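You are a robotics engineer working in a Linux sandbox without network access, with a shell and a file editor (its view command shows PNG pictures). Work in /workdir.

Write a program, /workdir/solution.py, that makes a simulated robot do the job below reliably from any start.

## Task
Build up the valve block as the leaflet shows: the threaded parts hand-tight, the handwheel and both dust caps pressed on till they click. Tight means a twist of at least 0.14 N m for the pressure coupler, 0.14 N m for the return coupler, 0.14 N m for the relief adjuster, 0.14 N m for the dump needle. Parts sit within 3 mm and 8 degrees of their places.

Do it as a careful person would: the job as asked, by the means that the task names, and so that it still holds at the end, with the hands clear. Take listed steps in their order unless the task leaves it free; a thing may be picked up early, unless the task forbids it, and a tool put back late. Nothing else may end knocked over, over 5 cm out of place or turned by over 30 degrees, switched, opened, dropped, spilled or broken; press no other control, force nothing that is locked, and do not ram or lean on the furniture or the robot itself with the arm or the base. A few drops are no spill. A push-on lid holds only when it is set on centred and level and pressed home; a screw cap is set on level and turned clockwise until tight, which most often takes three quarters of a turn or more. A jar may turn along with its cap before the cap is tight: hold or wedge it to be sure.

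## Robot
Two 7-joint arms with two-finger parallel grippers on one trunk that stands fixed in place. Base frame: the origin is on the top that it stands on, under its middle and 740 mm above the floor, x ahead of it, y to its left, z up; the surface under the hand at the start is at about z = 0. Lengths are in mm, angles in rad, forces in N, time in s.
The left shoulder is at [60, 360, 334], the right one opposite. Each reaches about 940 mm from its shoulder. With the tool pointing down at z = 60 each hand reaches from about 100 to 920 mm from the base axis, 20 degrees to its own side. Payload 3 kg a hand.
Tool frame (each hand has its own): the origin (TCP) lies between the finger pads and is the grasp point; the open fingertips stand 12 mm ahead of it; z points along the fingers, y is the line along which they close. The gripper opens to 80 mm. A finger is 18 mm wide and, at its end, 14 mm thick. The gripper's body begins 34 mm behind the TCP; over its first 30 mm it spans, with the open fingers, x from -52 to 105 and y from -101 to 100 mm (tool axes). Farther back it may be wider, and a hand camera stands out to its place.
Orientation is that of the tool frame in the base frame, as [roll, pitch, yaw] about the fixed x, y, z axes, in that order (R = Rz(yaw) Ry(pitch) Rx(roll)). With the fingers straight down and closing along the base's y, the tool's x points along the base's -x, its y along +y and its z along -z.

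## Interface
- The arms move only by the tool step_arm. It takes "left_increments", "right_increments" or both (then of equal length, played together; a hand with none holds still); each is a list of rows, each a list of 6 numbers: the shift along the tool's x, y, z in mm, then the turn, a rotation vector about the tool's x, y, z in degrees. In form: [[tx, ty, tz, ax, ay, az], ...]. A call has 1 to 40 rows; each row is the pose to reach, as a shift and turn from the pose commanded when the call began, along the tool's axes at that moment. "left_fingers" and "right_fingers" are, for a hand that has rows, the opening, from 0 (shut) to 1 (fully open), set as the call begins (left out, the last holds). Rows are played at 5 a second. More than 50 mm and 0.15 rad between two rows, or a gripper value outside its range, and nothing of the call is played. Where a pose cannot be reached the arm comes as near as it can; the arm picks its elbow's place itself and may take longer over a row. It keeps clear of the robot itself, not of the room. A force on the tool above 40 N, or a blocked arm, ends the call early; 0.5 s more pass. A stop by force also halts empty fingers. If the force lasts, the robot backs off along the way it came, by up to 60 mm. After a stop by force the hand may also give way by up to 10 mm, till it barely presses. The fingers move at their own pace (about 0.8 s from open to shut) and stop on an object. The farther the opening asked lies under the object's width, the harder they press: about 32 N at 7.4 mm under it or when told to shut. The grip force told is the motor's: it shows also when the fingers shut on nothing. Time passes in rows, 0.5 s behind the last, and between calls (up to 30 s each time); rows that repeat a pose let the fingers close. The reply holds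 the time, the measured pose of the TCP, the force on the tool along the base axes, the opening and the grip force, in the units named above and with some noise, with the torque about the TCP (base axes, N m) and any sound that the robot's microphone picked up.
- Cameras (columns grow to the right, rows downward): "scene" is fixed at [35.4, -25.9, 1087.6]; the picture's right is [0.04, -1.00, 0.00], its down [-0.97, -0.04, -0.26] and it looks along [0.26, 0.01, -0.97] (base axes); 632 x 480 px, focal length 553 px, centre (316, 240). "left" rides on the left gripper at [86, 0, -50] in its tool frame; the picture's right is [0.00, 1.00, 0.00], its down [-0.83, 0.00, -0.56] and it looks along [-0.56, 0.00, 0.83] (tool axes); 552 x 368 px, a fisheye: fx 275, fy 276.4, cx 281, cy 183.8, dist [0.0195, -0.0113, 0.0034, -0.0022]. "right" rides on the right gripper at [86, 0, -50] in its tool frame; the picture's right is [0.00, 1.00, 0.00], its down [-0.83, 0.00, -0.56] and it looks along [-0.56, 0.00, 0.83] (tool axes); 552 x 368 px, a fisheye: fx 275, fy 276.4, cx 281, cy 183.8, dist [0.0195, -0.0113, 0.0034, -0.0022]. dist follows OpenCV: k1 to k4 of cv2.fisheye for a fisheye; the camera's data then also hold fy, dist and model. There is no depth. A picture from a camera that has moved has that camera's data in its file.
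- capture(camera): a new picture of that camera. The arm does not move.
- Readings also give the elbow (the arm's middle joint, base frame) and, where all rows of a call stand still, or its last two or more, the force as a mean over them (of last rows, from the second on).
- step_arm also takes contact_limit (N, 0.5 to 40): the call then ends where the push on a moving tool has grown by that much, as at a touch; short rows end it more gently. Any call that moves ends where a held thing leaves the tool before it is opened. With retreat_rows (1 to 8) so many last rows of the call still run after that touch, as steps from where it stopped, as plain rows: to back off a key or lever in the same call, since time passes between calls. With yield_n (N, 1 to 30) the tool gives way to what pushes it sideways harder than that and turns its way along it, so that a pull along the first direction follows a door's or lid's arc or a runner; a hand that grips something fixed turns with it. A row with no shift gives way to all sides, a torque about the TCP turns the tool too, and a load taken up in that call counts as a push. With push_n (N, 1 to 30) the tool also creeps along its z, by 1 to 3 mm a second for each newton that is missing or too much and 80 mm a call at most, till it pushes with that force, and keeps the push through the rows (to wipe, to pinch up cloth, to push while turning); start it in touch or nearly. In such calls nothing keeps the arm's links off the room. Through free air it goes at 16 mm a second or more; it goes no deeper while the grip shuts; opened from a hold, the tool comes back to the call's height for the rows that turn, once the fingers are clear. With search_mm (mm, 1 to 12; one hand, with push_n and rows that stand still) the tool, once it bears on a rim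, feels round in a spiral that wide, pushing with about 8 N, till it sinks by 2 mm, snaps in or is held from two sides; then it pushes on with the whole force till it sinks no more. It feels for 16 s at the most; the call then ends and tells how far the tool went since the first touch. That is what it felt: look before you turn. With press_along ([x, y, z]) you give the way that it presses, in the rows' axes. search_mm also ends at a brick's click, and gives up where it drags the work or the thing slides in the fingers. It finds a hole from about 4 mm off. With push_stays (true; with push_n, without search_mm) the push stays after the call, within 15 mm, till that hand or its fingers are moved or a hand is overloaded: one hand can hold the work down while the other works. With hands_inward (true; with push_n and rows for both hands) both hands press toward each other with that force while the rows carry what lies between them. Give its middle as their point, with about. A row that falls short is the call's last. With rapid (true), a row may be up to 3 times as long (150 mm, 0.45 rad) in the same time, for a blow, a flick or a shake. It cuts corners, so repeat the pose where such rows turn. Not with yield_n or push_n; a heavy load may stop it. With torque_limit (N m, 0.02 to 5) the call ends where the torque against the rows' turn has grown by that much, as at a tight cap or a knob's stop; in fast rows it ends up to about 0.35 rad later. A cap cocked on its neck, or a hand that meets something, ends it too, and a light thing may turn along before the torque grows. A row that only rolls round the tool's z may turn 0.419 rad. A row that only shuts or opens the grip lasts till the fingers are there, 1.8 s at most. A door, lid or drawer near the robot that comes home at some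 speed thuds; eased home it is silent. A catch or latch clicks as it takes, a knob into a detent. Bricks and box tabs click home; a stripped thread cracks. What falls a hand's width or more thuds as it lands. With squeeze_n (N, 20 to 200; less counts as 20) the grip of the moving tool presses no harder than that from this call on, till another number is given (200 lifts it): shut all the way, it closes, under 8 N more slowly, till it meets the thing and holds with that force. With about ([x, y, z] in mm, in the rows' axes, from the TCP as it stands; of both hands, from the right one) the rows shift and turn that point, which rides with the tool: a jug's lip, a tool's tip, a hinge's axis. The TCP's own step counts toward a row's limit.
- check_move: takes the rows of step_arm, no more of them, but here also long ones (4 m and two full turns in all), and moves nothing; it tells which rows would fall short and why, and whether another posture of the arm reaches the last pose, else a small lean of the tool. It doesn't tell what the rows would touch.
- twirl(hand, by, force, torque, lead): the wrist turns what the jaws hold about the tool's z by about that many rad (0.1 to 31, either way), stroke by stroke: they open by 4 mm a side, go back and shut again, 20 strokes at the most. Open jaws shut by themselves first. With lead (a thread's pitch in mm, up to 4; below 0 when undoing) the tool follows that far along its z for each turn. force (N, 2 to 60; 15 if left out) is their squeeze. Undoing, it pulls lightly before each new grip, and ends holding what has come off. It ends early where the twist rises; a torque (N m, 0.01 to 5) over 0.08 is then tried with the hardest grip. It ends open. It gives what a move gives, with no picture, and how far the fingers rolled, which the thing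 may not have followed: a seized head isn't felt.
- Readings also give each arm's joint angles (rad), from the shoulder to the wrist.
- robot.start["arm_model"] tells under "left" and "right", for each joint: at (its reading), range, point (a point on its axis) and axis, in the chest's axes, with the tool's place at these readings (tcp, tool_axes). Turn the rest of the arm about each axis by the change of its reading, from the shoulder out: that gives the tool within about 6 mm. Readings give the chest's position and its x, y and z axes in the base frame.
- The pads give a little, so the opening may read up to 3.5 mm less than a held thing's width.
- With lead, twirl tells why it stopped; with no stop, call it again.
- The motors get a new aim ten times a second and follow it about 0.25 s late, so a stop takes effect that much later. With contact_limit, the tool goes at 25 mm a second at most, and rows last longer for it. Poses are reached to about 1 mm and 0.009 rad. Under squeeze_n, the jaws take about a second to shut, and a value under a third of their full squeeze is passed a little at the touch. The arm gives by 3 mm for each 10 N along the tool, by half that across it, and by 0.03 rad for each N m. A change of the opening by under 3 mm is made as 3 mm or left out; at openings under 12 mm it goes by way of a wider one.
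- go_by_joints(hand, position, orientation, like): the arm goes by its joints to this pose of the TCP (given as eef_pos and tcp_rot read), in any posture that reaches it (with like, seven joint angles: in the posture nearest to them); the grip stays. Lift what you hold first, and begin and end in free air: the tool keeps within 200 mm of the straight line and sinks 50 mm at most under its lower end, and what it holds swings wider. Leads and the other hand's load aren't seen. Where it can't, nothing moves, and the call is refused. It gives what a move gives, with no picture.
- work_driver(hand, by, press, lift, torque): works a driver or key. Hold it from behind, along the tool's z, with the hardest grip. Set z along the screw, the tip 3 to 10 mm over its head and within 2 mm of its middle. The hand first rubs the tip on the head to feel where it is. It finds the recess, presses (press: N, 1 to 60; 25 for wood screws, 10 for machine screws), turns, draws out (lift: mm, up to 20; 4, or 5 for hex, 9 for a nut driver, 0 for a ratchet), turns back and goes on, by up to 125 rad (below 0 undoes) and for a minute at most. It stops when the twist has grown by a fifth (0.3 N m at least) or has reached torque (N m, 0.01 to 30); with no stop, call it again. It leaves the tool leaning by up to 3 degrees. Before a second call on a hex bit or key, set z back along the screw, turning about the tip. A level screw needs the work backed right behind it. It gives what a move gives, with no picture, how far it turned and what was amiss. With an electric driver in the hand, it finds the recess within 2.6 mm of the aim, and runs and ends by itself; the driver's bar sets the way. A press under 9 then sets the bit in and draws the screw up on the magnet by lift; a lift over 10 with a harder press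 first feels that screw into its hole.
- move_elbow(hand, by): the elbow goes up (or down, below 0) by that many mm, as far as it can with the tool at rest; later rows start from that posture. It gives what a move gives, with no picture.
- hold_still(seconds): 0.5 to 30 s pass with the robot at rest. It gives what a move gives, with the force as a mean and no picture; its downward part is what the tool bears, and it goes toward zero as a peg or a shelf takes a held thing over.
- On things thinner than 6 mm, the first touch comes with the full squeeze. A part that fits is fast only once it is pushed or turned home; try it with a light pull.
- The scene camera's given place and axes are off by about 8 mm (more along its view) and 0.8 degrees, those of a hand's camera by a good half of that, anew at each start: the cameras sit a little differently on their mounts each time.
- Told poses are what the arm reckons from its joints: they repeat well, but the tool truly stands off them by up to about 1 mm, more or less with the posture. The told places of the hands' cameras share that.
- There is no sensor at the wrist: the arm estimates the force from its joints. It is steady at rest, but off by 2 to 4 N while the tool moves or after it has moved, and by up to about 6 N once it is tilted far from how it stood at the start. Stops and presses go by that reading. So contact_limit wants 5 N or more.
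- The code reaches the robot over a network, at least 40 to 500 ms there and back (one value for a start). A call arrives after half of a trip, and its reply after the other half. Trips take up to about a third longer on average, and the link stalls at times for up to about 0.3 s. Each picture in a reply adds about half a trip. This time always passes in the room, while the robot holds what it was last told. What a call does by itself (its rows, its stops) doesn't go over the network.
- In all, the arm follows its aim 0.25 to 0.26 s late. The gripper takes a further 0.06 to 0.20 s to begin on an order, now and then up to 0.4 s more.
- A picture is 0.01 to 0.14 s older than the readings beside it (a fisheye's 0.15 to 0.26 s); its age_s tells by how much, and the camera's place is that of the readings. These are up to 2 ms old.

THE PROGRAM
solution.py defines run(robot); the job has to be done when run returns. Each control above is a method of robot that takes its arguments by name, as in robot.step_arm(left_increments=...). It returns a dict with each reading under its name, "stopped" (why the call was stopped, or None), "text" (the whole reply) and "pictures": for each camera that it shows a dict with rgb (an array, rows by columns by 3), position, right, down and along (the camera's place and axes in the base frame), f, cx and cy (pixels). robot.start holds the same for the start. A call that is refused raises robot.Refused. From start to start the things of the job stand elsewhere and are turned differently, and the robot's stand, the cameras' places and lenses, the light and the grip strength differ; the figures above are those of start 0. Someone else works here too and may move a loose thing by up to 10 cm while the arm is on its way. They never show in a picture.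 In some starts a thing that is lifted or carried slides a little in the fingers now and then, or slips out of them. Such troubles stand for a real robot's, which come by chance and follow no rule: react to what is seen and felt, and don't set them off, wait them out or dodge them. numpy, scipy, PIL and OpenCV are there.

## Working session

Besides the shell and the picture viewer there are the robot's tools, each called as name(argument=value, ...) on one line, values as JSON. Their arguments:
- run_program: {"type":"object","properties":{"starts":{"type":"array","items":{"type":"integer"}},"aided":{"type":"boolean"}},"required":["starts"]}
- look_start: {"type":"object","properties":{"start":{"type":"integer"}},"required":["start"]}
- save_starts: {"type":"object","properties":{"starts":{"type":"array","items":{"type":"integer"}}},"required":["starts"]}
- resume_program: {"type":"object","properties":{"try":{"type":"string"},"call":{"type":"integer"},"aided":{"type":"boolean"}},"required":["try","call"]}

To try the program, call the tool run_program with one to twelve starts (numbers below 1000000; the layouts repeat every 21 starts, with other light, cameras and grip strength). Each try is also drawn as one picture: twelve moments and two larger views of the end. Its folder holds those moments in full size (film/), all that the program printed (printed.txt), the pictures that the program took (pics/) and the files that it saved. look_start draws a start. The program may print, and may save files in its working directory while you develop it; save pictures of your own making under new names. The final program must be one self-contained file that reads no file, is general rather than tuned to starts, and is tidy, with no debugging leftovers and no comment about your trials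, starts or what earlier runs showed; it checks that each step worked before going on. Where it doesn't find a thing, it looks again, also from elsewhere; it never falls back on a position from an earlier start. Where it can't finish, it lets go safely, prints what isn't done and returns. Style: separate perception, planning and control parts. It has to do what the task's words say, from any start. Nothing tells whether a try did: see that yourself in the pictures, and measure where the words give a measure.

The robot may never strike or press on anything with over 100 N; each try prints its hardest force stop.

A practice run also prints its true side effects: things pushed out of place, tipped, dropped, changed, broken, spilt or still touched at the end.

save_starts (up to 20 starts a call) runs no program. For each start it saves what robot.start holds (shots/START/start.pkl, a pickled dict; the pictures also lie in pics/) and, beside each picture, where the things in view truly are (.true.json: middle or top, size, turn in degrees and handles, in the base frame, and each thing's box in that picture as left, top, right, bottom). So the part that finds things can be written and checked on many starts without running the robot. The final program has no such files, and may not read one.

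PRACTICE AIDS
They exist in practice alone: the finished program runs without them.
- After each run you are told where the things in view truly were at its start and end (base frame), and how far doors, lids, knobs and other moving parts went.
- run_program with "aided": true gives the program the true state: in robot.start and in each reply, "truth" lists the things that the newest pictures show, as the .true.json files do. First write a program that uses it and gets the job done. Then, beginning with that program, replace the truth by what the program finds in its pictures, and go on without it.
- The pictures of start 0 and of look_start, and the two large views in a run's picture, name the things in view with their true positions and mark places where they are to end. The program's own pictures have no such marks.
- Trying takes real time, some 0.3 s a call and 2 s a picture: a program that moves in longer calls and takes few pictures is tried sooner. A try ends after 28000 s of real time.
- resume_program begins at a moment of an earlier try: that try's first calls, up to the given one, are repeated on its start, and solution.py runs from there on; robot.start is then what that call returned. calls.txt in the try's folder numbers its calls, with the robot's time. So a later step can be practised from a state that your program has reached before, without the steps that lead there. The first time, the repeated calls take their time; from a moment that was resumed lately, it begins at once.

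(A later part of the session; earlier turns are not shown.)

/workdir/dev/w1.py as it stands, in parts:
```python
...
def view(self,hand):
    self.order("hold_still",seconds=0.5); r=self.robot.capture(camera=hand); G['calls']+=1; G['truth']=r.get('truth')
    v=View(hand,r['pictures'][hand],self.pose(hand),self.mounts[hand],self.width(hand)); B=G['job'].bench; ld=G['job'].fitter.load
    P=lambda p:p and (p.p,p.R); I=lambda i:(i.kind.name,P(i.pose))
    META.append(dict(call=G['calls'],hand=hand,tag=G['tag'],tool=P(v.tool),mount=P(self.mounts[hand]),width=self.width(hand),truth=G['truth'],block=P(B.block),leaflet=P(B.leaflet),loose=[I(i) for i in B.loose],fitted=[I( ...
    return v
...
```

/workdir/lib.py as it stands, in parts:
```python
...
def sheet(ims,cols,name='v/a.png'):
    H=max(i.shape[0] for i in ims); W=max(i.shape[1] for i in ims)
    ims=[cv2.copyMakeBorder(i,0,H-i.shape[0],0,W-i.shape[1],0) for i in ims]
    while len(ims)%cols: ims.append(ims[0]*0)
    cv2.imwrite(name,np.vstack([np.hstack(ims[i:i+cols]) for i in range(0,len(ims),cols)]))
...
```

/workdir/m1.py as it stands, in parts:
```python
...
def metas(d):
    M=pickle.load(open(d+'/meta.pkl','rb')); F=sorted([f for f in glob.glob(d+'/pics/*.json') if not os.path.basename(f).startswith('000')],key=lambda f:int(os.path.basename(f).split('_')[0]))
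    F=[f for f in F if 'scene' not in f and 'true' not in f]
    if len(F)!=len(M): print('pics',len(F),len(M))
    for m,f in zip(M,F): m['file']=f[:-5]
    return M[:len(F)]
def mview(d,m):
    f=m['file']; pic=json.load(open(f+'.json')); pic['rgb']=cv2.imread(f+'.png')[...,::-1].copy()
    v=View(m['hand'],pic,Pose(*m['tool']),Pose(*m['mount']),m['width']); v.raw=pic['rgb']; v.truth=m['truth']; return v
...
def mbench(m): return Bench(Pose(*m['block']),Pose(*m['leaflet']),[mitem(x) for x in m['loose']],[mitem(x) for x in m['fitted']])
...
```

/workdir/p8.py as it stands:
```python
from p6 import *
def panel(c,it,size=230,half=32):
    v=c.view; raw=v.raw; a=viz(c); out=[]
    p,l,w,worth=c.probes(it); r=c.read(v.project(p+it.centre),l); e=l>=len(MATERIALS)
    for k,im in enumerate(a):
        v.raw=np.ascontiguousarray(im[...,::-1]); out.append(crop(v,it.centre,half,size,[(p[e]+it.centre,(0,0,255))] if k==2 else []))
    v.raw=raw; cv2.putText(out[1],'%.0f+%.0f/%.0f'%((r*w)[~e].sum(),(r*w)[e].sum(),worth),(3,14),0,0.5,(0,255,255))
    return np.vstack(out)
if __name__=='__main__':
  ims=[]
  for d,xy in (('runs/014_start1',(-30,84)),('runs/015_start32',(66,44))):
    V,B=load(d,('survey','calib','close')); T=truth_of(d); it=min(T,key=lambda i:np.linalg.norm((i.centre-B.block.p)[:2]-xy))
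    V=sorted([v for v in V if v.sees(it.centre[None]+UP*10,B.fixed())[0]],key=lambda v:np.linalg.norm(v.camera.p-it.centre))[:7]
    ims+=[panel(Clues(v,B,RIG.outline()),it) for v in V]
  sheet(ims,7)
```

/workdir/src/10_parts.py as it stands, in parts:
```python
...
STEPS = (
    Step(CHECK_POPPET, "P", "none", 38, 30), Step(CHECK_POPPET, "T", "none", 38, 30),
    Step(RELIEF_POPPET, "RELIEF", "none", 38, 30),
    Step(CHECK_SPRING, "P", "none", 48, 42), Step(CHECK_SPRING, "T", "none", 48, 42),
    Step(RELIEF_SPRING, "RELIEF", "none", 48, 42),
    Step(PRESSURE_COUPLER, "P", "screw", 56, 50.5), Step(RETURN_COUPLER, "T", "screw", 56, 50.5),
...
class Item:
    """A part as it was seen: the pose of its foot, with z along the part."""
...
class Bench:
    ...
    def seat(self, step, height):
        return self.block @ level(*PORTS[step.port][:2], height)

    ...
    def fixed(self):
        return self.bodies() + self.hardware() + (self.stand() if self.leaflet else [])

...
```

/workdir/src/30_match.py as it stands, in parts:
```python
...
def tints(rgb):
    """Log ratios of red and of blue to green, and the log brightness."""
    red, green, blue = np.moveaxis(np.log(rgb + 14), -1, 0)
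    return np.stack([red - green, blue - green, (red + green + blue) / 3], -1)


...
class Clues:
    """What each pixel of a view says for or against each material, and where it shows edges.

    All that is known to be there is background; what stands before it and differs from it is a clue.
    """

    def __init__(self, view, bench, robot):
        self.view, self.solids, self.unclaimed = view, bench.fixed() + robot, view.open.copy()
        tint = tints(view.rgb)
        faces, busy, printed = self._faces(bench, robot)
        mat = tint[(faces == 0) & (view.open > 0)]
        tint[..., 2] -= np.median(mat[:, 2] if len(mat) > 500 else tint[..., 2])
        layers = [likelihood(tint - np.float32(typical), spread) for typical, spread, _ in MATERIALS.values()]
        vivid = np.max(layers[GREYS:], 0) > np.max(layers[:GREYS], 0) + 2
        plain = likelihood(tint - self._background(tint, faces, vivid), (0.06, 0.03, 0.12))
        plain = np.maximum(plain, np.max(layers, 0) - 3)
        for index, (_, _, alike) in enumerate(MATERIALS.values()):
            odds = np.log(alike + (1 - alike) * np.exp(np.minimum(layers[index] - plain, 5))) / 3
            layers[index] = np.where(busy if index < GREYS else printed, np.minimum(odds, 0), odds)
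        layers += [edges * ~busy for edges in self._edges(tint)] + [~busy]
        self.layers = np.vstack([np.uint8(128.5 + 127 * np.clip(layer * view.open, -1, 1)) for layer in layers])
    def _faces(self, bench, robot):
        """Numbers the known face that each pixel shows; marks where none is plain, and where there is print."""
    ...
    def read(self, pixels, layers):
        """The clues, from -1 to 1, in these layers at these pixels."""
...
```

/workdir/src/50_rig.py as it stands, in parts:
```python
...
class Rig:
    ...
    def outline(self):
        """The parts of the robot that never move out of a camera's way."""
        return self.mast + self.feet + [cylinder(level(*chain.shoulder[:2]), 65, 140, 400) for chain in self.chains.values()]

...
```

```bash
cd /workdir && cat dev/e9.py; cat runs/012_start0/printed.txt | cut -c1-330 | tail -50
```

```text
GH={'check poppet':36,'relief poppet':36,'check spring':26,'relief spring':26,'pressure coupler':46,'return coupler':39,'relief adjuster':31,'dump needle':36,'pressure dust cap':15,'return dust cap':17,'dump handwheel':15}
CAM=Pose(np.array([85.7,0,-51]),nearest_rotation(np.array([[0,1,0],[-.83,0,-.56],[-.56,0,.83]]).T))
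def run(robot):
    g=Rig(robot)
    try: job(g,robot)
    finally: g.save()
def job(g,robot):
    L=pickle.load(open('/workdir/layouts.pkl','rb'))
    t0=robot.start['truth'][0]
    T=[T for T in L.values() if any(x['name']==t0['name'] and np.abs(np.subtract(x['centre'],t0['centre'])).max()<2 for x in T)][0]
    lf=[x for x in T if x['name']=='leaflet'][0]
    b=[x for x in T if 'board' in x['name']][0]; bc=np.array(b['centre'][:2])+[0,235 if 'coup' in b['name'] else -235]
    fixed=[box(level(*bc),(-55,-70,0),(55,70,60)),box(level(*bc),(-70,-115,0),(70,115,10)),box(level(*bc),(-13,-92,0),(13,92,33)),box(level(bc[0],bc[1]+235),(-55,-85,0),(55,85,20)),box(level(bc[0],bc[1]-235),(-62,-75,0),(62,75,24))]
    F=level(*lf['centre'][:2],0,lf['yaw']+90)@Pose(np.array([-96.,0,0]),turn('y',27))
    fixed.append(box(F,(0,-212,0),(120,212,300)))
    P=[]
    for x in T:
        if x['name'] in GH and not any(np.linalg.norm(y['p'][:2]-x['centre'][:2])<5 for y in P): P.append(dict(name=x['name'],p=np.array([*x['centre'][:2],max(0,x['foot_top_z'][0])]),r=x['size'][0]/2,h=x['size'][2],tilt=x['tilt']))
    def solids(ex=None): return fixed+[cylinder(level(*y['p']),y['r']+(25 if y['tilt'] else 0),0,y['h']) for y in P if y is not ex]
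    def park(h):
        if np.abs(g.q(h)-PARK).max()>0.1: g.travel(h,PARK,g.space(h,solids(),80))
    def look(h,at,dist,elev,azs,tag):
        sp=g.space(h,solids(),80)
        Rs=[turn('z',a)@turn('y',elev-56)@DOWN for a in azs]
        poses=[Pose(np.array(at)-dist*(R@CAM.R)[:,2]-R@CAM.p,R) for R in Rs]
        o=[o for o in g.options(h,sp,poses,[60*UP]*len(poses),[0]*len(poses)) if abs(o[4][4])<1.9 and sp.clearance(o[4][None])[0]>4]
        if not o: return False
        _,_,i,q2,q=o[0]
        try:
            if elev<30: g.travel(h,q2,sp,poses[i].shifted(60*UP)); g.glide(h,poses[i],12)
            else: g.travel(h,q,sp,poses[i])
        except Trouble: return False
        g.snap(h,tag)
        if elev<30: g.glide(h,poses[i].shifted(60*UP),20)
        return True
    mine=lambda h,p: (p[1]>0)==(h=='left')
    for h in HANDS:
        park(other(h)); B=np.array([*bc,60.])
        for dist,el,az in ((170,90,0),(170,85,80),(170,85,-80),(140,56,0),(150,40,50),(150,40,-50),(260,75,20)): look(h,B,dist,el,[az,az+10,az-10,az+20,az-20],'block')
        for s in (1,-1):
            look(h,B+[0,235*s,-40],160,88,range(-60,61,20),'board'); look(h,B+[0,95*s,-40],130,70,[-90*s-20,-90*s,-90*s+20,-45*s],'clamp')
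        s=1 if h=='left' else -1
        look(h,[lf['centre'][0],lf['centre'][1]+s*170,80],330,40,[-s*a for a in (50,40,60,30)],'leaflet')
        look(h,[*lf['centre'][:2],100],420,70,range(-40,41,20),'leaflet')
        look(h,[30,0,70],250,35,[-s*a for a in (90,105,120,135)],'mast'); look(h,[60,-s*360,40],420,60,[-s*a for a in (90,105,120,135,150)],'foot')
        for x in P:
            if mine(h,x['p']):
                if not look(h,x['p']+UP*x['h']/2,85,12,range(-180,180,15),'side '+x['name']): look(h,x['p']+UP*x['h']/2,90,25,range(-180,180,15),'side '+x['name'])
        for x in P:
            if not mine(h,x['p']) or x['tilt']: continue
            w=2*x['r']+18; sp=g.space(h,solids(x),w); Y=list(range(-180,180,15))
            poses=[Pose(x['p']+UP*GH[x['name']],turn('z',y)@DOWN) for y in Y]
            o=[o for o in g.options(h,sp,poses,[55*UP]*len(Y),[0]*len(Y)) if abs(o[4][4])<1.9]
            if not o: continue
            _,_,i,q2,q=o[0]; G=poses[i]
            try: g.travel(h,q2,g.space(h,solids(),80),G.shifted(55*UP))
            except Trouble: continue
            pic=g.snap(h,'pre '+x['name'])
            if not any(t['name']==x['name'] and np.linalg.norm(x['p'][:2]-t['centre'][:2])<3 for t in pic['truth']): print('moved',x,[t for t in pic['truth'] if t['name']==x['name']]); continue
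            g.fingers(h,w); g.glide(h,G,12); g.fingers(h,0,hold=3)
            def rel(tag):
                pic=g.snap(h,tag+' '+x['name']); Tl=g.pose(h); t=min([t for t in pic['truth'] if t['name']==x['name']] or [None],key=lambda t:t and np.linalg.norm(Tl.p-t['centre']))
                return tag,g.now[h+'_width'],t and (Tl.inverse().apply(t['centre']).round(0).tolist(),t['tilt'])
            out=[rel('shut')]
            for k,d in enumerate(([0,0,60],[0,0,130],[0,0,75],[0,0,130],[0,0,20])):
                g.glide(h,Pose(G.p+d,G.R),12 if k in(0,4) else 25)
                if g.now['stopped']: out.append((g.now['stopped'],g.pose(h).p-G.p))
                if k in (1,4) or g.now['stopped']: out.append(rel(str(k)))
                if g.now[h+'_width']<2: break
            print(g.now['clock'],x['name'],out)
            if g.now[h+'_width']>2: g.glide(h,G,4,contact_limit=5)
            g.fingers(h,w,hold=2); g.glide(h,G.shifted(75*UP),15,width=w); g.fingers(h,80)
 875.1 twirl 3 right [318.  -44.   89.9] off [0. 0. 0.] F [-0.2, 0.1, -2.4] M [-0.12, 0.18, 0.03] w 0.0 25.2 {'stopped': 'the jaws are shut, and hold nothing', 'fingers rolled': 0.0, 'strokes': 0}
[-3.141, 0.005, -2.62]
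   truth [([411.0, -107.0, 15.0], 90, -89.0)]
 879.1 twirl 3 right [318.  -44.   89.9] off [0. 0. 0.] F [-0.2, -0.1, -2.3] M [-0.09, 0.18, 0.03] w 0.0 25.5 {'stopped': 'the jaws are shut, and hold nothing', 'fingers rolled': 0.0, 'strokes': 0}
[-3.141, 0.005, -2.62]
   truth [([411.0, -107.0, 15.0], 90, -89.0)]
 883.0 twirl 3 right [318.2 -43.9  89.8] off [ 0.2  0.1 -0.1] F [0.3, 1.0, -2.0] M [-0.23, 0.21, 0.07] w 0.0 24.9 {'stopped': 'the jaws are shut, and hold nothing', 'fingers rolled': 0.0, 'strokes': 0}
[-3.138, -0.007, -2.62]
   truth [([411.0, -107.0, 15.0], 90, -89.0)]
 887.0 twirl 3 right [318.1 -44.1  89.8] off [ 0.1 -0.1  0. ] F [0.8, 1.2, -3.1] M [-0.24, 0.27, 0.09] w 0.0 25.4 {'stopped': 'the jaws are shut, and hold nothing', 'fingers rolled': 0.0, 'strokes': 0}
[-3.141, 0.005, -2.62]
   truth [([411.0, -107.0, 15.0], 90, -89.0)]
 891.0 twirl 3 right [318.2 -44.1  89.8] off [ 0.2 -0.1  0. ] F [1.1, -0.4, -2.1] M [-0.12, 0.33, 0.06] w 0.0 25.3 {'stopped': 'the jaws are shut, and hold nothing', 'fingers rolled': 0.0, 'strokes': 0}
[3.136, -0.004, -2.611]
   truth [([411.0, -107.0, 15.0], 90, -89.0)]
   truth [([411.0, -107.0, 15.0], 90, -89.0)]
pick dump handwheel (-15, 30) [-0.67  0.12  0.86  2.85 -0.17  0.75  0.1 ] [-0.53  0.31  0.61  2.87 -0.47  0.59  0.31]
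 911.5 shut left [269.7 310.6  15.5] off [0. 0. 0.] F [0.6, 0.6, 0.9] M [0.11, 0.23, -0.16] w 38.5 32.2 {}
 913.1 lifted left [295.7 303.8  62.2] off [ 0.14 -0.08 -0.43] F [-0.5, -0.1, -0.7] M [0.26, 0.12, -0.16] w 38.5 32.0 {}
 921.3 over left [ 262.5 -116.3  127.3] off [ 0.5 -0.3  0.3] F [0.1, 0.6, 0.4] M [0.08, 0.11, -0.14] w 38.5 31.9 {}
 924.0 touch left [ 262.3 -116.1  103.1] off [0. 0. 0.] F [1.3, 0.4, 0.9] M [0.14, 0.22, -0.15] w 38.5 31.6 {'stopped': "stopped in row 10 (left hand): the force on the tool changed by as much as was asked; the commanded pose now lies on the row's line, as far along as the tool got"}
   truth [([262.0, -116.0, 96.0], 0, -106.0)]
 927.7 push 10 left [ 262.7 -116.5  103. ] off [0. 0. 0.] F [1.2, 0.2, 8.6] M [0.15, 0.17, -0.13] w 38.5 31.4 {}
 930.2 push 16 left [ 263.  -116.7  102.9] off [0. 0. 0.] F [0.2, 2.2, 14.8] M [0.15, 0.21, -0.14] w 38.5 32.2 {}
 932.8 push 22 left [ 262.8 -116.4  101.7] off [0. 0. 0.] F [-1.3, 6.7, 21.2] M [0.27, 0.2, -0.06] w 38.7 31.7 {'heard': 'snap'}
 935.4 push 28 left [ 262.9 -116.4  101.5] off [0. 0. 0.] F [-2.3, 8.4, 27.8] M [0.26, 0.19, -0.13] w 38.5 32.5 {}
   truth [([262.0, -116.0, 95.0], 0, -106.0)]
pick pressure dust cap (15, 30) [-0.57 -0.69  1.68  2.95  1.16  1.17 -0.36] [-0.71 -0.75  2.    2.94  1.43  1.13 -0.46]
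 956.1 shut right [ 145.6 -212.5   15.1] off [-0.4  0.1 -1. ] F [0.4, -0.7, -0.4] M [-0.24, 0.3, -0.17] w 29.2 32.6 {}
 957.7 lifted right [ 172.2 -206.    61.6] off [-0.36 -0.12 -1.03] F [-0.1, -1.3, -2.5] M [-0.01, 0.24, -0.02] w 29.2 32.2 {}
 965.8 over right [318.  -43.7 145. ] off [0.  0.3 0. ] F [-0.2, 1.8, -0.8] M [-0.11, 0.15, 0.01] w 29.2 32.3 {}
 969.1 touch right [318.1 -43.8 105.6] off [ 0.1  0.2 -0.4] F [-0.3, -1.1, -1.2] M [0.06, 0.12, -0.2] w 29.2 32.0 {}
   truth [([318.0, -44.0, 100.0], 0, 107.0)]
 972.8 push 10 right [318.9 -43.9  80.7] off [0. 0. 0.] F [-1.5, -0.9, 11.5] M [-0.12, 0.2, -0.1] w 29.2 31.7 {}
 975.3 push 16 right [319.2 -43.6  80.6] off [0. 0. 0.] F [-0.7, -1.6, 15.4] M [-0.13, 0.26, -0.07] w 29.2 31.7 {}
 977.9 push 22 right [319.4 -43.5  80.4] off [0. 0. 0.] F [-1.5, -2.5, 21.8] M [-0.18, 0.28, -0.06] w 29.2 31.9 {}
 980.4 push 28 right [320.1 -43.4  80. ] off [0. 0. 0.] F [-3.4, -1.5, 27.5] M [-0.12, 0.09, -0.08] w 29.2 32.1 {}
   truth [([320.0, -43.0, 75.0], 0, 107.0)]
pick return dust cap (-30, 0) [-1.26 -0.61  1.86  2.73  1.25  0.61 -0.  ] [-1.46 -0.75  2.12  2.64  1.51  0.62 -0.17]
 995.2 shut right [ 400.3 -244.    18.9] off [ 0.3  0.  -0.1] F [0.5, -0.2, 0.5] M [-0.11, 0.1, 0.13] w 24.1 32.7 {}
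 996.8 lifted right [ 399.5 -244.    73.4] off [-0.5  0.  -0.6] F [0.5, 0.4, -2.2] M [-0.03, 0.24, 0.04] w 24.1 31.4 {}
1002.7 over right [ 318.3 -116.   139.2] off [0.3 0.  0.2] F [0.4, 1.3, -1.0] M [-0.17, 0.25, -0.03] w 24.1 32.0 {}
1005.7 touch right [ 317.8 -116.1  107.3] off [0. 0. 0.] F [-1.1, -0.1, -4.5] M [-0.09, 0.25, 0.03] w 24.1 31.8 {'stopped': "stopped in row 12 (right hand): the force on the tool changed by as much as was asked; the commanded pose now lies on the row's line, as far along as the tool got", 'heard': 'snap'}
   truth [([318.0, -116.0, 100.0], 0, -125.0)]
1009.5 push 10 right [ 317.9 -116.1  107.1] off [0. 0. 0.] F [-5.6, -2.9, 10.8] M [-0.02, 0.24, 0.05] w 24.1 32.2 {}
1012.0 push 16 right [ 317.9 -116.1  107. ] off [0. 0. 0.] F [-6.6, -3.3, 14.8] M [-0.03, 0.29, -0.03] w 24.1 31.9 {}
1014.6 push 22 right [ 318.  -116.1  106.8] off [0. 0. 0.] F [-9.4, -5.1, 23.3] M [-0.1, 0.28, 0.04] w 24.1 31.9 {}
1017.1 push 28 right [ 318.4 -116.1  106.3] off [0. 0. 0.] F [-10.6, -5.9, 27.0] M [-0.14, 0.25, 0.04] w 24.1 31.7 {}
   truth [([318.0, -116.0, 100.0], 0, -126.0)]
[{'name': 'check poppet', 'centre': [318.0, -44.0, 51.0], 'size': [14.0, 14.0, 42.0], 'yaw': -16.0, 'tilt': 0, 'foot_top_z': [30.0, 72.0]}, {'name': 'check spring', 'centre': [318.0, -44.0, 58.0], 'size': [14.0, 14.0, 32.0], 'yaw': 78.0, 'tilt': 0, 'foot_top_z': [42.0, 74.0]}, {'name': 'check poppet', 'centre': [318.0, -116.0, 5
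```

```bash
cd /workdir && cat runs/012_start0/printed.txt | cut -c1-250 | grep -v "^\[-\?3" | sed 's/stopped in row/STOP/; s/the force on the tool changed.*//' | head -120
```

```text
 765.5 needle right [ 261.9 -115.4   89.9] off [-0.1  0.6 -0.1] F [-1.2, 0.6, -0.3] M [-0.11, 0.08, -0.04] w 26.1 0.0 {}
 775.0 twirl right [ 261.8 -116.5   90.1] off [-0.2 -0.5  0.1] F [1.0, 0.9, -1.3] M [-0.13, 0.24, -0.28] w 25.3 0.0 {'fingers rolled': 1.292, 'strokes': 2}
   truth [([262.0, -116.0, 70.0], 0, 150.0)]
 786.8 twirl right [ 261.9 -116.7   89.5] off [-0.1 -0.7 -0.6] F [0.4, 1.4, -2.2] M [-0.29, 0.05, 0.15] w 25.3 0.1 {'fingers rolled': 1.292, 'strokes': 2}
   truth [([262.0, -116.0, 70.0], 0, 150.0)]
 798.9 twirl right [ 261.7 -116.4   89.5] off [-0.3 -0.4  0. ] F [0.7, 0.2, -2.4] M [0.01, 0.39, -0.06] w 25.3 0.0 {'fingers rolled': 1.292, 'strokes': 2}
   truth [([262.0, -116.0, 70.0], 0, 150.0)]
 811.6 twirl right [ 261.7 -116.4   89.3] off [-0.3 -0.4 -0.2] F [1.0, 1.7, -2.6] M [-0.23, 0.1, -0.04] w 25.3 0.0 {'fingers rolled': 1.292, 'strokes': 2}
   truth [([262.0, -116.0, 70.0], 0, 150.0)]
   truth [([262.0, -116.0, 70.0], 0, 150.0)]
pick pressure coupler (-90, 0) [-1.34 -0.9   1.5   2.97  1.37  0.93  0.45] [-1.55 -0.93  1.82  2.91  1.64  0.89  0.31]
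 832.3 shut right [ 331.1 -433.3   54. ] off [ 0.1 -0.3  0. ] F [0.8, -0.1, -0.8] M [0.06, 0.16, 0.12] w 29.1 32.2 {}
 833.9 lifted right [ 330.4 -433.3  108.8] off [-0.6 -0.3 -0.2] F [0.8, 0.3, -4.0] M [-0.15, 0.1, 0.16] w 29.1 31.8 {}
posture differs [-0.55 -0.81  1.54  2.61  1.1   0.95 -0.39] [-0.61 -0.76  1.52  2.63  1.06  0.9  -0.3 ] stopped (right hand): the held thing left the tool; the commanded pose is now the measured one
 840.6 over right [343.3 -74.4 129. ] off [ 25.3 -30.4   1. ] F [-0.7, 0.4, -2.0] M [-0.04, -0.06, -0.15] w 0.0 25.3 {}
 843.9 in right [343.4 -74.5  89.6] off [ 25.4 -30.5   0.6] F [0.7, 0.6, -2.0] M [-0.07, 0.07, 0.04] w 0.0 25.3 {}
 847.1 twirl 1.6 right [343.4 -74.4  89.7] off [ 25.4 -30.4   0.7] F [0.9, 0.6, -1.9] M [-0.08, 0.08, 0.03] w 0.0 25.1 {'stopped': 'the jaws are shut, and hold nothing', 'fingers rolled': 0.0, 'strokes': 0}
   truth [([411.0, -107.0, 15.0], 90, -89.0)]
 851.2 twirl 2 right [318.2 -44.7  89.9] off [ 0.2 -0.7  0.2] F [0.2, 1.7, -1.2] M [-0.26, 0.08, 0.02] w 0.0 25.2 {'stopped': 'the jaws are shut, and hold nothing', 'fingers rolled': 0.0, 'strokes': 0}
   truth [([411.0, -107.0, 15.0], 90, -89.0)]
 855.2 twirl 2.5 right [317.9 -43.1  89.9] off [-0.1  0.9  0. ] F [0.1, 0.6, -2.4] M [-0.13, 0.11, 0.08] w 0.0 24.3 {'stopped': 'the jaws are shut, and hold nothing', 'fingers rolled': 0.0, 'strokes': 0}
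   truth [([411.0, -107.0, 15.0], 90, -89.0)]
 859.2 twirl 3 right [318.2 -44.1  90. ] off [ 0.2 -0.1  0.1] F [0.7, -1.2, -2.3] M [0.01, 0.21, 0.06] w 0.0 25.1 {'stopped': 'the jaws are shut, and hold nothing', 'fingers rolled': 0.0, 'strokes': 0}
   truth [([411.0, -107.0, 15.0], 90, -89.0)]
 863.2 twirl 3 right [318.2 -44.1  90. ] off [ 0.2 -0.1  0. ] F [0.7, -1.0, -2.2] M [0.0, 0.21, 0.05] w 0.0 24.7 {'stopped': 'the jaws are shut, and hold nothing', 'fingers rolled': 0.0, 'strokes': 0}
   truth [([411.0, -107.0, 15.0], 90, -89.0)]
 867.1 twirl 3 right [317.  -44.3  90. ] off [-1.  -0.3  0. ] F [1.1, 0.7, -1.5] M [-0.17, 0.22, 0.06] w 0.0 24.1 {'stopped': 'the jaws are shut, and hold nothing', 'fingers rolled': 0.0, 'strokes': 0}
   truth [([411.0, -107.0, 15.0], 90, -89.0)]
 871.1 twirl 3 right [318.1 -44.   89.9] off [ 0.1  0.  -0.1] F [-1.0, 0.3, -1.1] M [-0.16, 0.08, 0.03] w 0.0 25.5 {'stopped': 'the jaws are shut, and hold nothing', 'fingers rolled': 0.0, 'strokes': 0}
   truth [([411.0, -107.0, 15.0], 90, -89.0)]
 875.1 twirl 3 right [318.  -44.   89.9] off [0. 0. 0.] F [-0.2, 0.1, -2.4] M [-0.12, 0.18, 0.03] w 0.0 25.2 {'stopped': 'the jaws are shut, and hold nothing', 'fingers rolled': 0.0, 'strokes': 0}
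   truth [([411.0, -107.0, 15.0], 90, -89.0)]
 879.1 twirl 3 right [318.  -44.   89.9] off [0. 0. 0.] F [-0.2, -0.1, -2.3] M [-0.09, 0.18, 0.03] w 0.0 25.5 {'stopped': 'the jaws are shut, and hold nothing', 'fingers rolled': 0.0, 'strokes': 0}
   truth [([411.0, -107.0, 15.0], 90, -89.0)]
 883.0 twirl 3 right [318.2 -43.9  89.8] off [ 0.2  0.1 -0.1] F [0.3, 1.0, -2.0] M [-0.23, 0.21, 0.07] w 0.0 24.9 {'stopped': 'the jaws are shut, and hold nothing', 'fingers rolled': 0.0, 'strokes': 0}
   truth [([411.0, -107.0, 15.0], 90, -89.0)]
 887.0 twirl 3 right [318.1 -44.1  89.8] off [ 0.1 -0.1  0. ] F [0.8, 1.2, -3.1] M [-0.24, 0.27, 0.09] w 0.0 25.4 {'stopped': 'the jaws are shut, and hold nothing', 'fingers rolled': 0.0, 'strokes': 0}
   truth [([411.0, -107.0, 15.0], 90, -89.0)]
 891.0 twirl 3 right [318.2 -44.1  89.8] off [ 0.2 -0.1  0. ] F [1.1, -0.4, -2.1] M [-0.12, 0.33, 0.06] w 0.0 25.3 {'stopped': 'the jaws are shut, and hold nothing', 'fingers rolled': 0.0, 'strokes': 0}
   truth [([411.0, -107.0, 15.0], 90, -89.0)]
   truth [([411.0, -107.0, 15.0], 90, -89.0)]
pick dump handwheel (-15, 30) [-0.67  0.12  0.86  2.85 -0.17  0.75  0.1 ] [-0.53  0.31  0.61  2.87 -0.47  0.59  0.31]
 911.5 shut left [269.7 310.6  15.5] off [0. 0. 0.] F [0.6, 0.6, 0.9] M [0.11, 0.23, -0.16] w 38.5 32.2 {}
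 913.1 lifted left [295.7 303.8  62.2] off [ 0.14 -0.08 -0.43] F [-0.5, -0.1, -0.7] M [0.26, 0.12, -0.16] w 38.5 32.0 {}
 921.3 over left [ 262.5 -116.3  127.3] off [ 0.5 -0.3  0.3] F [0.1, 0.6, 0.4] M [0.08, 0.11, -0.14] w 38.5 31.9 {}
 924.0 touch left [ 262.3 -116.1  103.1] off [0. 0. 0.] F [1.3, 0.4, 0.9] M [0.14, 0.22, -0.15] w 38.5 31.6 {'stopped': "STOP 10 (left hand): 
   truth [([262.0, -116.0, 96.0], 0, -106.0)]
 927.7 push 10 left [ 262.7 -116.5  103. ] off [0. 0. 0.] F [1.2, 0.2, 8.6] M [0.15, 0.17, -0.13] w 38.5 31.4 {}
 930.2 push 16 left [ 263.  -116.7  102.9] off [0. 0. 0.] F [0.2, 2.2, 14.8] M [0.15, 0.21, -0.14] w 38.5 32.2 {}
 932.8 push 22 left [ 262.8 -116.4  101.7] off [0. 0. 0.] F [-1.3, 6.7, 21.2] M [0.27, 0.2, -0.06] w 38.7 31.7 {'heard': 'snap'}
 935.4 push 28 left [ 262.9 -116.4  101.5] off [0. 0. 0.] F [-2.3, 8.4, 27.8] M [0.26, 0.19, -0.13] w 38.5 32.5 {}
   truth [([262.0, -116.0, 95.0], 0, -106.0)]
pick pressure dust cap (15, 30) [-0.57 -0.69  1.68  2.95  1.16  1.17 -0.36] [-0.71 -0.75  2.    2.94  1.43  1.13 -0.46]
 956.1 shut right [ 145.6 -212.5   15.1] off [-0.4  0.1 -1. ] F [0.4, -0.7, -0.4] M [-0.24, 0.3, -0.17] w 29.2 32.6 {}
 957.7 lifted right [ 172.2 -206.    61.6] off [-0.36 -0.12 -1.03] F [-0.1, -1.3, -2.5] M [-0.01, 0.24, -0.02] w 29.2 32.2 {}
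 965.8 over right [318.  -43.7 145. ] off [0.  0.3 0. ] F [-0.2, 1.8, -0.8] M [-0.11, 0.15, 0.01] w 29.2 32.3 {}
 969.1 touch right [318.1 -43.8 105.6] off [ 0.1  0.2 -0.4] F [-0.3, -1.1, -1.2] M [0.06, 0.12, -0.2] w 29.2 32.0 {}
   truth [([318.0, -44.0, 100.0], 0, 107.0)]
 972.8 push 10 right [318.9 -43.9  80.7] off [0. 0. 0.] F [-1.5, -0.9, 11.5] M [-0.12, 0.2, -0.1] w 29.2 31.7 {}
 975.3 push 16 right [319.2 -43.6  80.6] off [0. 0. 0.] F [-0.7, -1.6, 15.4] M [-0.13, 0.26, -0.07] w 29.2 31.7 {}
 977.9 push 22 right [319.4 -43.5  80.4] off [0. 0. 0.] F [-1.5, -2.5, 21.8] M [-0.18, 0.28, -0.06] w 29.2 31.9 {}
 980.4 push 28 right [320.1 -43.4  80. ] off [0. 0. 0.] F [-3.4, -1.5, 27.5] M [-0.12, 0.09, -0.08] w 29.2 32.1 {}
   truth [([320.0, -43.0, 75.0], 0, 107.0)]
pick return dust cap (-30, 0) [-1.26 -0.61  1.86  2.73  1.25  0.61 -0.  ] [-1.46 -0.75  2.12  2.64  1.51  0.62 -0.17]
 995.2 shut right [ 400.3 -244.    18.9] off [ 0.3  0.  -0.1] F [0.5, -0.2, 0.5] M [-0.11, 0.1, 0.13] w 24.1 32.7 {}
 996.8 lifted right [ 399.5 -244.    73.4] off [-0.5  0.  -0.6] F [0.5, 0.4, -2.2] M [-0.03, 0.24, 0.04] w 24.1 31.4 {}
1002.7 over right [ 318.3 -116.   139.2] off [0.3 0.  0.2] F [0.4, 1.3, -1.0] M [-0.17, 0.25, -0.03] w 24.1 32.0 {}
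1005.7 touch right [ 317.8 -116.1  107.3] off [0. 0. 0.] F [-1.1, -0.1, -4.5] M [-0.09, 0.25, 0.03] w 24.1 31.8 {'stopped': "STOP 12 (right hand): 
   truth [([318.0, -116.0, 100.0], 0, -125.0)]
1009.5 push 10 right [ 317.9 -116.1  107.1] off [0. 0. 0.] F [-5.6, -2.9, 10.8] M [-0.02, 0.24, 0.05] w 24.1 32.2 {}
1012.0 push 16 right [ 317.9 -116.1  107. ] off [0. 0. 0.] F [-6.6, -3.3, 14.8] M [-0.03, 0.29, -0.03] w 24.1 31.9 {}
1014.6 push 22 right [ 318.  -116.1  106.8] off [0. 0. 0.] F [-9.4, -5.1, 23.3] M [-0.1, 0.28, 0.04] w 24.1 31.9 {}
1017.1 push 28 right [ 318.4 -116.1  106.3] off [0. 0. 0.] F [-10.6, -5.9, 27.0] M [-0.14, 0.25, 0.04] w 24.1 31.7 {}
   truth [([318.0, -116.0, 100.0], 0, -126.0)]
[{'name': 'check poppet', 'centre': [318.0, -44.0, 51.0], 'size': [14.0, 14.0, 42.0], 'yaw': -16.0, 'tilt': 0, 'foot_top_z': [30.0, 72.0]}, {'name': 'check spring', 'centre': [318.0, -44.0, 58.0], 'size': [14.0, 14.0, 32.0], 'yaw': 78.0, 'tilt': 0, '
```

```bash
cd /workdir && for r in 008_start0 011_start0; do echo == $r; cat runs/$r/printed.txt | sed 's/stopped in row/STOP/; s/the force on the tool changed.*//; s/the twist at the wrist rose.*/TORQUE/' | grep -v "^\[-\?3" | grep -E "^ *[0-9.]+ (in|touch|push|twirl|open)|pick|truth" | cut -c1-175 | head -52; done
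```

```text
== 008_start0
pick check poppet (15, 0) [ 0.09  0.04  0.03  2.83 -0.    0.28  0.39] [ 0.11  0.25  0.01  2.79 -0.02  0.1   0.41]
  21.2 in left [318.1 -44.3  74.7] off [ 0.1 -0.3 -0.3] F [-0.8, -0.3, 0.9] M [0.06, 0.09, 0.06] w 6.5 31.9 {}
  22.6 open left [318.1 -44.2  74.7] off [ 0.1 -0.2 -0.3] F [-0.8, -0.4, 1.3] M [0.05, 0.11, 0.03] w 20.4 0.1 {'left_mean force': [-0.84, -0.43, 1.26], 'right_mean force': [1.
   truth [([318.0, -44.0, 51.0], 0, -15.0), ([437.0, 181.0, 21.0], 0, 113.0)]
pick check poppet (30, 0) [ 0.22  0.14  0.2   2.67 -0.09  0.34  1.03] [ 0.3   0.32  0.1   2.63 -0.18  0.19  1.1 ]
  43.9 in left [ 317.8 -116.    75.2] off [-0.2  0.   0.2] F [-0.1, -0.5, 1.2] M [0.12, 0.17, 0.1] w 6.5 32.1 {}
  45.6 open left [ 317.8 -116.    75. ] off [-0.2  0.   0. ] F [-0.3, -0.6, 1.3] M [0.14, 0.16, 0.09] w 20.4 0.1 {'left_mean force': [-0.31, -0.59, 1.32], 'right_mean force': 
   truth [([318.0, -44.0, 51.0], 0, -15.0), ([318.0, -116.0, 51.0], 0, 84.0)]
pick relief poppet (-180, 0) [ 0.65  0.32  0.6   2.46  2.72 -0.45  1.61] [ 0.87  0.44  0.4   2.45  2.59 -0.32  1.76]
    pick(x,h); G=bring(x,h,ports[port]); g.glide(h,G.shifted(-deep*UP),4,contact_limit=6); g.say(h,'in'); leave(x,h,ports[port]-[0,0,x['h']])
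== 011_start0
pick check poppet (15, 0) [ 0.09  0.04  0.03  2.83 -0.    0.28  0.39] [ 0.11  0.25  0.01  2.79 -0.02  0.1   0.4 ]
  21.6 in left [318.3 -44.2  74.9] off [ 0.3 -0.2 -0.1] F [-0.3, -0.6, 1.1] M [0.0, 0.1, 0.06] w 6.1 33.0 {}
  23.0 open left [318.3 -44.2  74.9] off [ 0.3 -0.2 -0.1] F [-0.3, -0.6, 1.3] M [0.0, 0.11, 0.05] w 20.1 0.1 {'left_mean force': [-0.24, -0.56, 1.3], 'right_mean force': [-0.4
   truth [([318.0, -44.0, 51.0], 0, -16.0), ([437.0, 181.0, 21.0], 0, 113.0)]
pick check poppet (30, 0) [ 0.1   0.15  0.32  2.67 -0.14  0.34  1.07] [ 0.22  0.33  0.17  2.63 -0.28  0.19  1.17]
  45.9 in left [ 317.7 -116.    75.1] off [-0.3  0.   0.1] F [1.2, -1.3, -0.5] M [0.14, 0.1, 0.06] w 6.5 32.1 {}
  47.2 open left [ 317.7 -116.    75.1] off [-0.3  0.   0.1] F [0.6, -0.9, -0.2] M [0.15, 0.12, 0.07] w 20.4 0.1 {'left_mean force': [0.79, -0.9, -0.23], 'right_mean force': [
   truth [([318.0, -44.0, 51.0], 0, -16.0), ([318.0, -116.0, 51.0], 0, 84.0)]
pick relief poppet (90, 0) [ 0.78  0.24  0.45  2.54 -0.27  0.4  -0.09] [ 0.91  0.4   0.29  2.5  -0.43  0.28  0.02]
  75.8 in right [261.8 -44.3  74.6] off [-0.2 -0.3 -0.4] F [2.3, 0.2, -0.9] M [-0.14, 0.24, 0.1] w 8.2 32.2 {}
  77.2 open right [261.8 -44.3  74.6] off [-0.2 -0.3 -0.4] F [2.2, 0.2, -0.6] M [-0.14, 0.22, 0.1] w 22.2 0.1 {'left_mean force': [0.28, -0.95, -0.02], 'right_mean force': [2.
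   truth [([262.0, -44.0, 51.0], 0, -78.0)]
pick check spring (15, 0) [-1.37 -0.25  1.87  2.83  0.81  0.34 -0.01] [-1.72 -0.49  2.31  2.71  1.33  0.36 -0.4 ]
 106.1 in left [317.9 -44.1  75.2] off [-0.1 -0.1  0.2] F [0.1, -0.6, 0.5] M [0.06, 0.0, 0.06] w 12.8 32.1 {}
 107.8 open left [317.9 -44.1  75.2] off [-0.1 -0.1  0.2] F [0.1, -0.7, 0.6] M [0.05, -0.01, 0.08] w 26.7 0.0 {'left_mean force': [0.14, -0.65, 0.55], 'right_mean force': [0.3
   truth [([318.0, -44.0, 58.0], 0, 78.0), ([161.0, -33.0, 16.0], 0, -72.0)]
pick check spring (-150, 0) [-0.64 -0.35  2.11  2.65  0.8   0.43 -1.87] [-0.86 -0.53  2.4   2.56  1.12  0.39 -2.1 ]
 135.9 in left [ 318.4 -116.    75.2] off [0.4 0.  0.2] F [-0.4, -0.8, 0.1] M [0.04, -0.09, -0.07] w 12.8 32.4 {}
 137.3 open left [ 318.4 -115.9   75.2] off [0.4 0.1 0.2] F [-0.4, -0.7, 0.1] M [0.04, -0.11, -0.08] w 26.7 0.0 {'left_mean force': [-0.35, -0.79, 0.16], 'right_mean force': [
   truth [([318.0, -44.0, 58.0], 0, 78.0), ([318.0, -116.0, 58.0], 0, 61.0)]
pick relief spring (30, 15) [-0.5  -0.69  1.53  2.91  1.06  0.95 -0.53] [-0.72 -0.72  1.88  2.88  1.32  0.87 -0.66]
 169.2 open right [ 449.8 -519.7   27.4] off [ 0.   0.  -0.1] F [0.3, -0.8, -1.1] M [-0.1, 0.14, -0.01] w 29.8 0.1 {'left_mean force': [0.59, -0.39, 1.54], 'right_mean force':
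   truth [([450.0, -520.0, 16.0], 0, -22.0)]
pick relief spring (-15, 0) [-2.17 -0.61  1.95  2.56  1.09  0.64 -0.88] [-2.34 -0.73  2.17  2.49  1.31  0.61 -1.02]
 192.7 in right [262.5 -43.9  74.5] off [ 0.5  0.1 -0.5] F [-0.1, -0.2, -0.1] M [0.12, 0.01, 0.05] w 15.8 32.2 {}
 194.1 open right [262.5 -43.9  74.6] off [ 0.5  0.1 -0.4] F [0.0, -0.1, -0.1] M [0.11, 0.01, 0.04] w 29.8 0.1 {'left_mean force': [0.33, -0.3, 1.61], 'right_mean force': [-0.
   truth [([262.0, -44.0, 58.0], 0, -8.0)]
pick pressure coupler (-15, 0) [-1.36 -1.14  1.57  2.96  1.49  1.15 -0.9 ] [-1.49 -1.15  1.83  2.91  1.72  1.1  -0.98]
 220.6 in right [317.8 -44.1  87.1] off [-0.2 -0.1  0.1] F [1.8, 0.5, -0.4] M [-0.28, 0.32, -0.13] w 0.0 22.0 {}
 223.8 twirl right [317.8 -44.2  87.1] off [-0.2 -0.2  0.1] F [1.8, 0.3, -0.3] M [-0.27, 0.33, -0.12] w 0.0 21.4 {'stopped': 'the jaws are shut, and hold nothing', 'left_mean 
   truth [([331.0, -433.0, 33.0], 0, -161.0)]
 227.1 twirl right [317.8 -44.2  87.1] off [0. 0. 0.] F [1.9, 0.4, -0.4] M [-0.28, 0.33, -0.13] w 0.0 22.3 {'stopped': 'the jaws are shut, and hold nothing', 'left_mean force'
   truth [([331.0, -433.0, 33.0], 0, -161.0)]
 230.3 twirl right [317.8 -44.2  87.1] off [0. 0. 0.] F [1.9, 0.2, -0.4] M [-0.25, 0.33, -0.13] w 0.0 22.1 {'stopped': 'the jaws are shut, and hold nothing', 'left_mean force'
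   truth [([331.0, -433.0, 33.0], 0, -161.0)]
 232.8 open right [317.8 -44.2  87.1] off [0. 0. 0.] F [2.0, 0.3, -0.3] M [-0.26, 0.34, -0.13] w 18.0 0.1 {'left_mean force': [0.25, -0.21, 1.7], 'right_mean force': [1.97, 0.
   truth [([331.0, -433.0, 33.0], 0, -161.0)]
pick return coupler (-75, 0) [-0.57 -0.08  0.17  2.94  0.05  0.28  0.86] [-0.49  0.16  0.04  2.91 -0.1   0.07  0.96]
 256.2 in right [ 318.3 -116.1  104.1] off [0. 0. 0.] F [2.1, -0.9, -1.3] M [0.03, 0.33, 0.06] w 23.1 31.8 {'stopped': "STOP 6 (right hand): 
 307.4 twirl right [ 317.4 -116.1  101.2] off [-0.9  0.  -2.9] F [0.6, 0.0, 0.4] M [-0.02, 0.13, 0.16] w 36.3 0.0 {'left_mean force': [-0.09, -0.37, 1.65], 'right_mean force':
   truth [([318.0, -116.0, 82.0], 0, -92.0)]
 359.8 twirl right [ 317.6 -116.2   97.7] off [ 0.2 -0.1 -3.5] F [0.0, -0.4, -0.5] M [0.02, 0.12, 0.09] w 37.4 0.1 {'left_mean force': [-0.07, -0.25, 1.65], 'right_mean force'
   truth [([318.0, -116.0, 79.0], 0, -59.0)]
 386.7 twirl right [ 317.6 -116.2   97.3] off [ 0.   0.  -0.4] F [2.5, 0.6, -0.5] M [-0.24, 0.16, -0.02] w 36.3 0.0 {'stopped': 'TORQUE
   truth [([318.0, -116.0, 78.0], 0, -124.0)]
 389.2 open right [ 317.6 -116.2   97.3] off [0. 0. 0.] F [2.5, 0.6, -0.4] M [-0.24, 0.17, -0.02] w 50.2 0.0 {'left_mean force': [-0.06, -0.09, 1.64], 'right_mean force': [2.5
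   truth [([318.0, -116.0, 78.0], 0, -124.0)]
pick relief adjuster (-30, 30) [-1.8  -0.98  1.68  2.88  1.07  1.32 -0.78] [-1.87 -0.99  1.92  2.91  1.27  1.23 -0.84]
 414.6 open right [ 450.4 -520.    34.1] off [ 0.   0.  -0.1] F [2.2, -0.9, -0.9] M [-0.16, 0.24, -0.14] w 45.3 0.1 {'left_mean force': [-0.03, -0.08, 1.82], 'right_mean force
   truth [([450.0, -520.0, 19.0], 0, 41.0)]
pick relief adjuster (-30, 0) [-2.08 -0.75  1.86  2.55  1.21  0.78 -0.68] [-2.22 -0.85  2.06  2.49  1.39  0.74 -0.78]
 453.3 in right [261.7 -44.5  89.2] off [0. 0. 0.] F [1.7, 0.8, -3.1] M [-0.15, 0.22, 0.03] w 31.0 32.1 {'stopped': "STOP 6 (right hand): 
```

```bash
cd /workdir && grep -h "left the tool" runs/013_*/printed.txt | sed 's/stopped (\(left\|right\) hand): the held thing left the tool[^,)]*/SLIP/' | cut -c1-330; for r in runs/013_*; do echo $r $(grep -c "shut" $r/printed.txt) $(grep -c "left the tool" $r/printed.txt); done
```

```text
98.2 check poppet [('shut', 6.1, ([-0.0, 0.0, 15.0], 0)), ('1', 6.1, ([-1.0, -0.0, 15.0], 0)), ('stopped in row 9 (left hand): the held thing left the tool; the commanded pose is now the measured one', array([ 0.5, -0.6, 32.7])), ('4', 0.0, ([-2.0, -33.0, 62.0], 97))]
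runs/013_start0 7 1
runs/013_start10 7 0
runs/013_start3 3 0
runs/013_start4 5 0
runs/013_start7 5 0
runs/013_start8 6 0
```

```bash
cd /workdir && python - <<'E'
import re
s=open('src/30_match.py').read()
s=s.replace('''    All that is known to be there is background; what stands before it and differs from it is a clue.
    """

    def __init__(self, view, bench, robot):
        self.view, self.solids, self.unclaimed = view, bench.fixed() + robot, view.open.copy()
        tint = tints(view.rgb)
        faces, busy, printed = self._faces(bench, robot)
''','''    All that is known to be there is background; what stands before it and differs from it is a clue.
    Wary clues, for finding parts that might be anywhere, leave out where the background is not plain.
    """

    def __init__(self, view, bench, robot, wary=True):
        self.view, self.solids, self.unclaimed = view, bench.fixed() + robot, view.open.copy()
        tint = tints(view.rgb)
        faces, busy, printed = self._faces(bench, robot)
        busy, printed = busy & wary, printed & wary
''')
open('src/30_match.py','w').write(s)
E
cat > m2.py <<'E'
from m1 import *
ims=[]
for d in ('runs/017_start0','runs/017_start3'):
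    last=None
    for m in metas(d):
        if m['tag'].endswith('seated'):
            v=mview(d,m); B=mbench(m); c=Clues(v,B,RIG.outline(),False); st=STEPS[m['step']]; it=Item(st.kind,B.seat(st,st.home))
            p=panel(c,it,200,32); ims.append(p)
sheet(ims[:8]+ims[-8:],8)
E
OMP_NUM_THREADS=1 python m2.py
```

```text
(no output)
```

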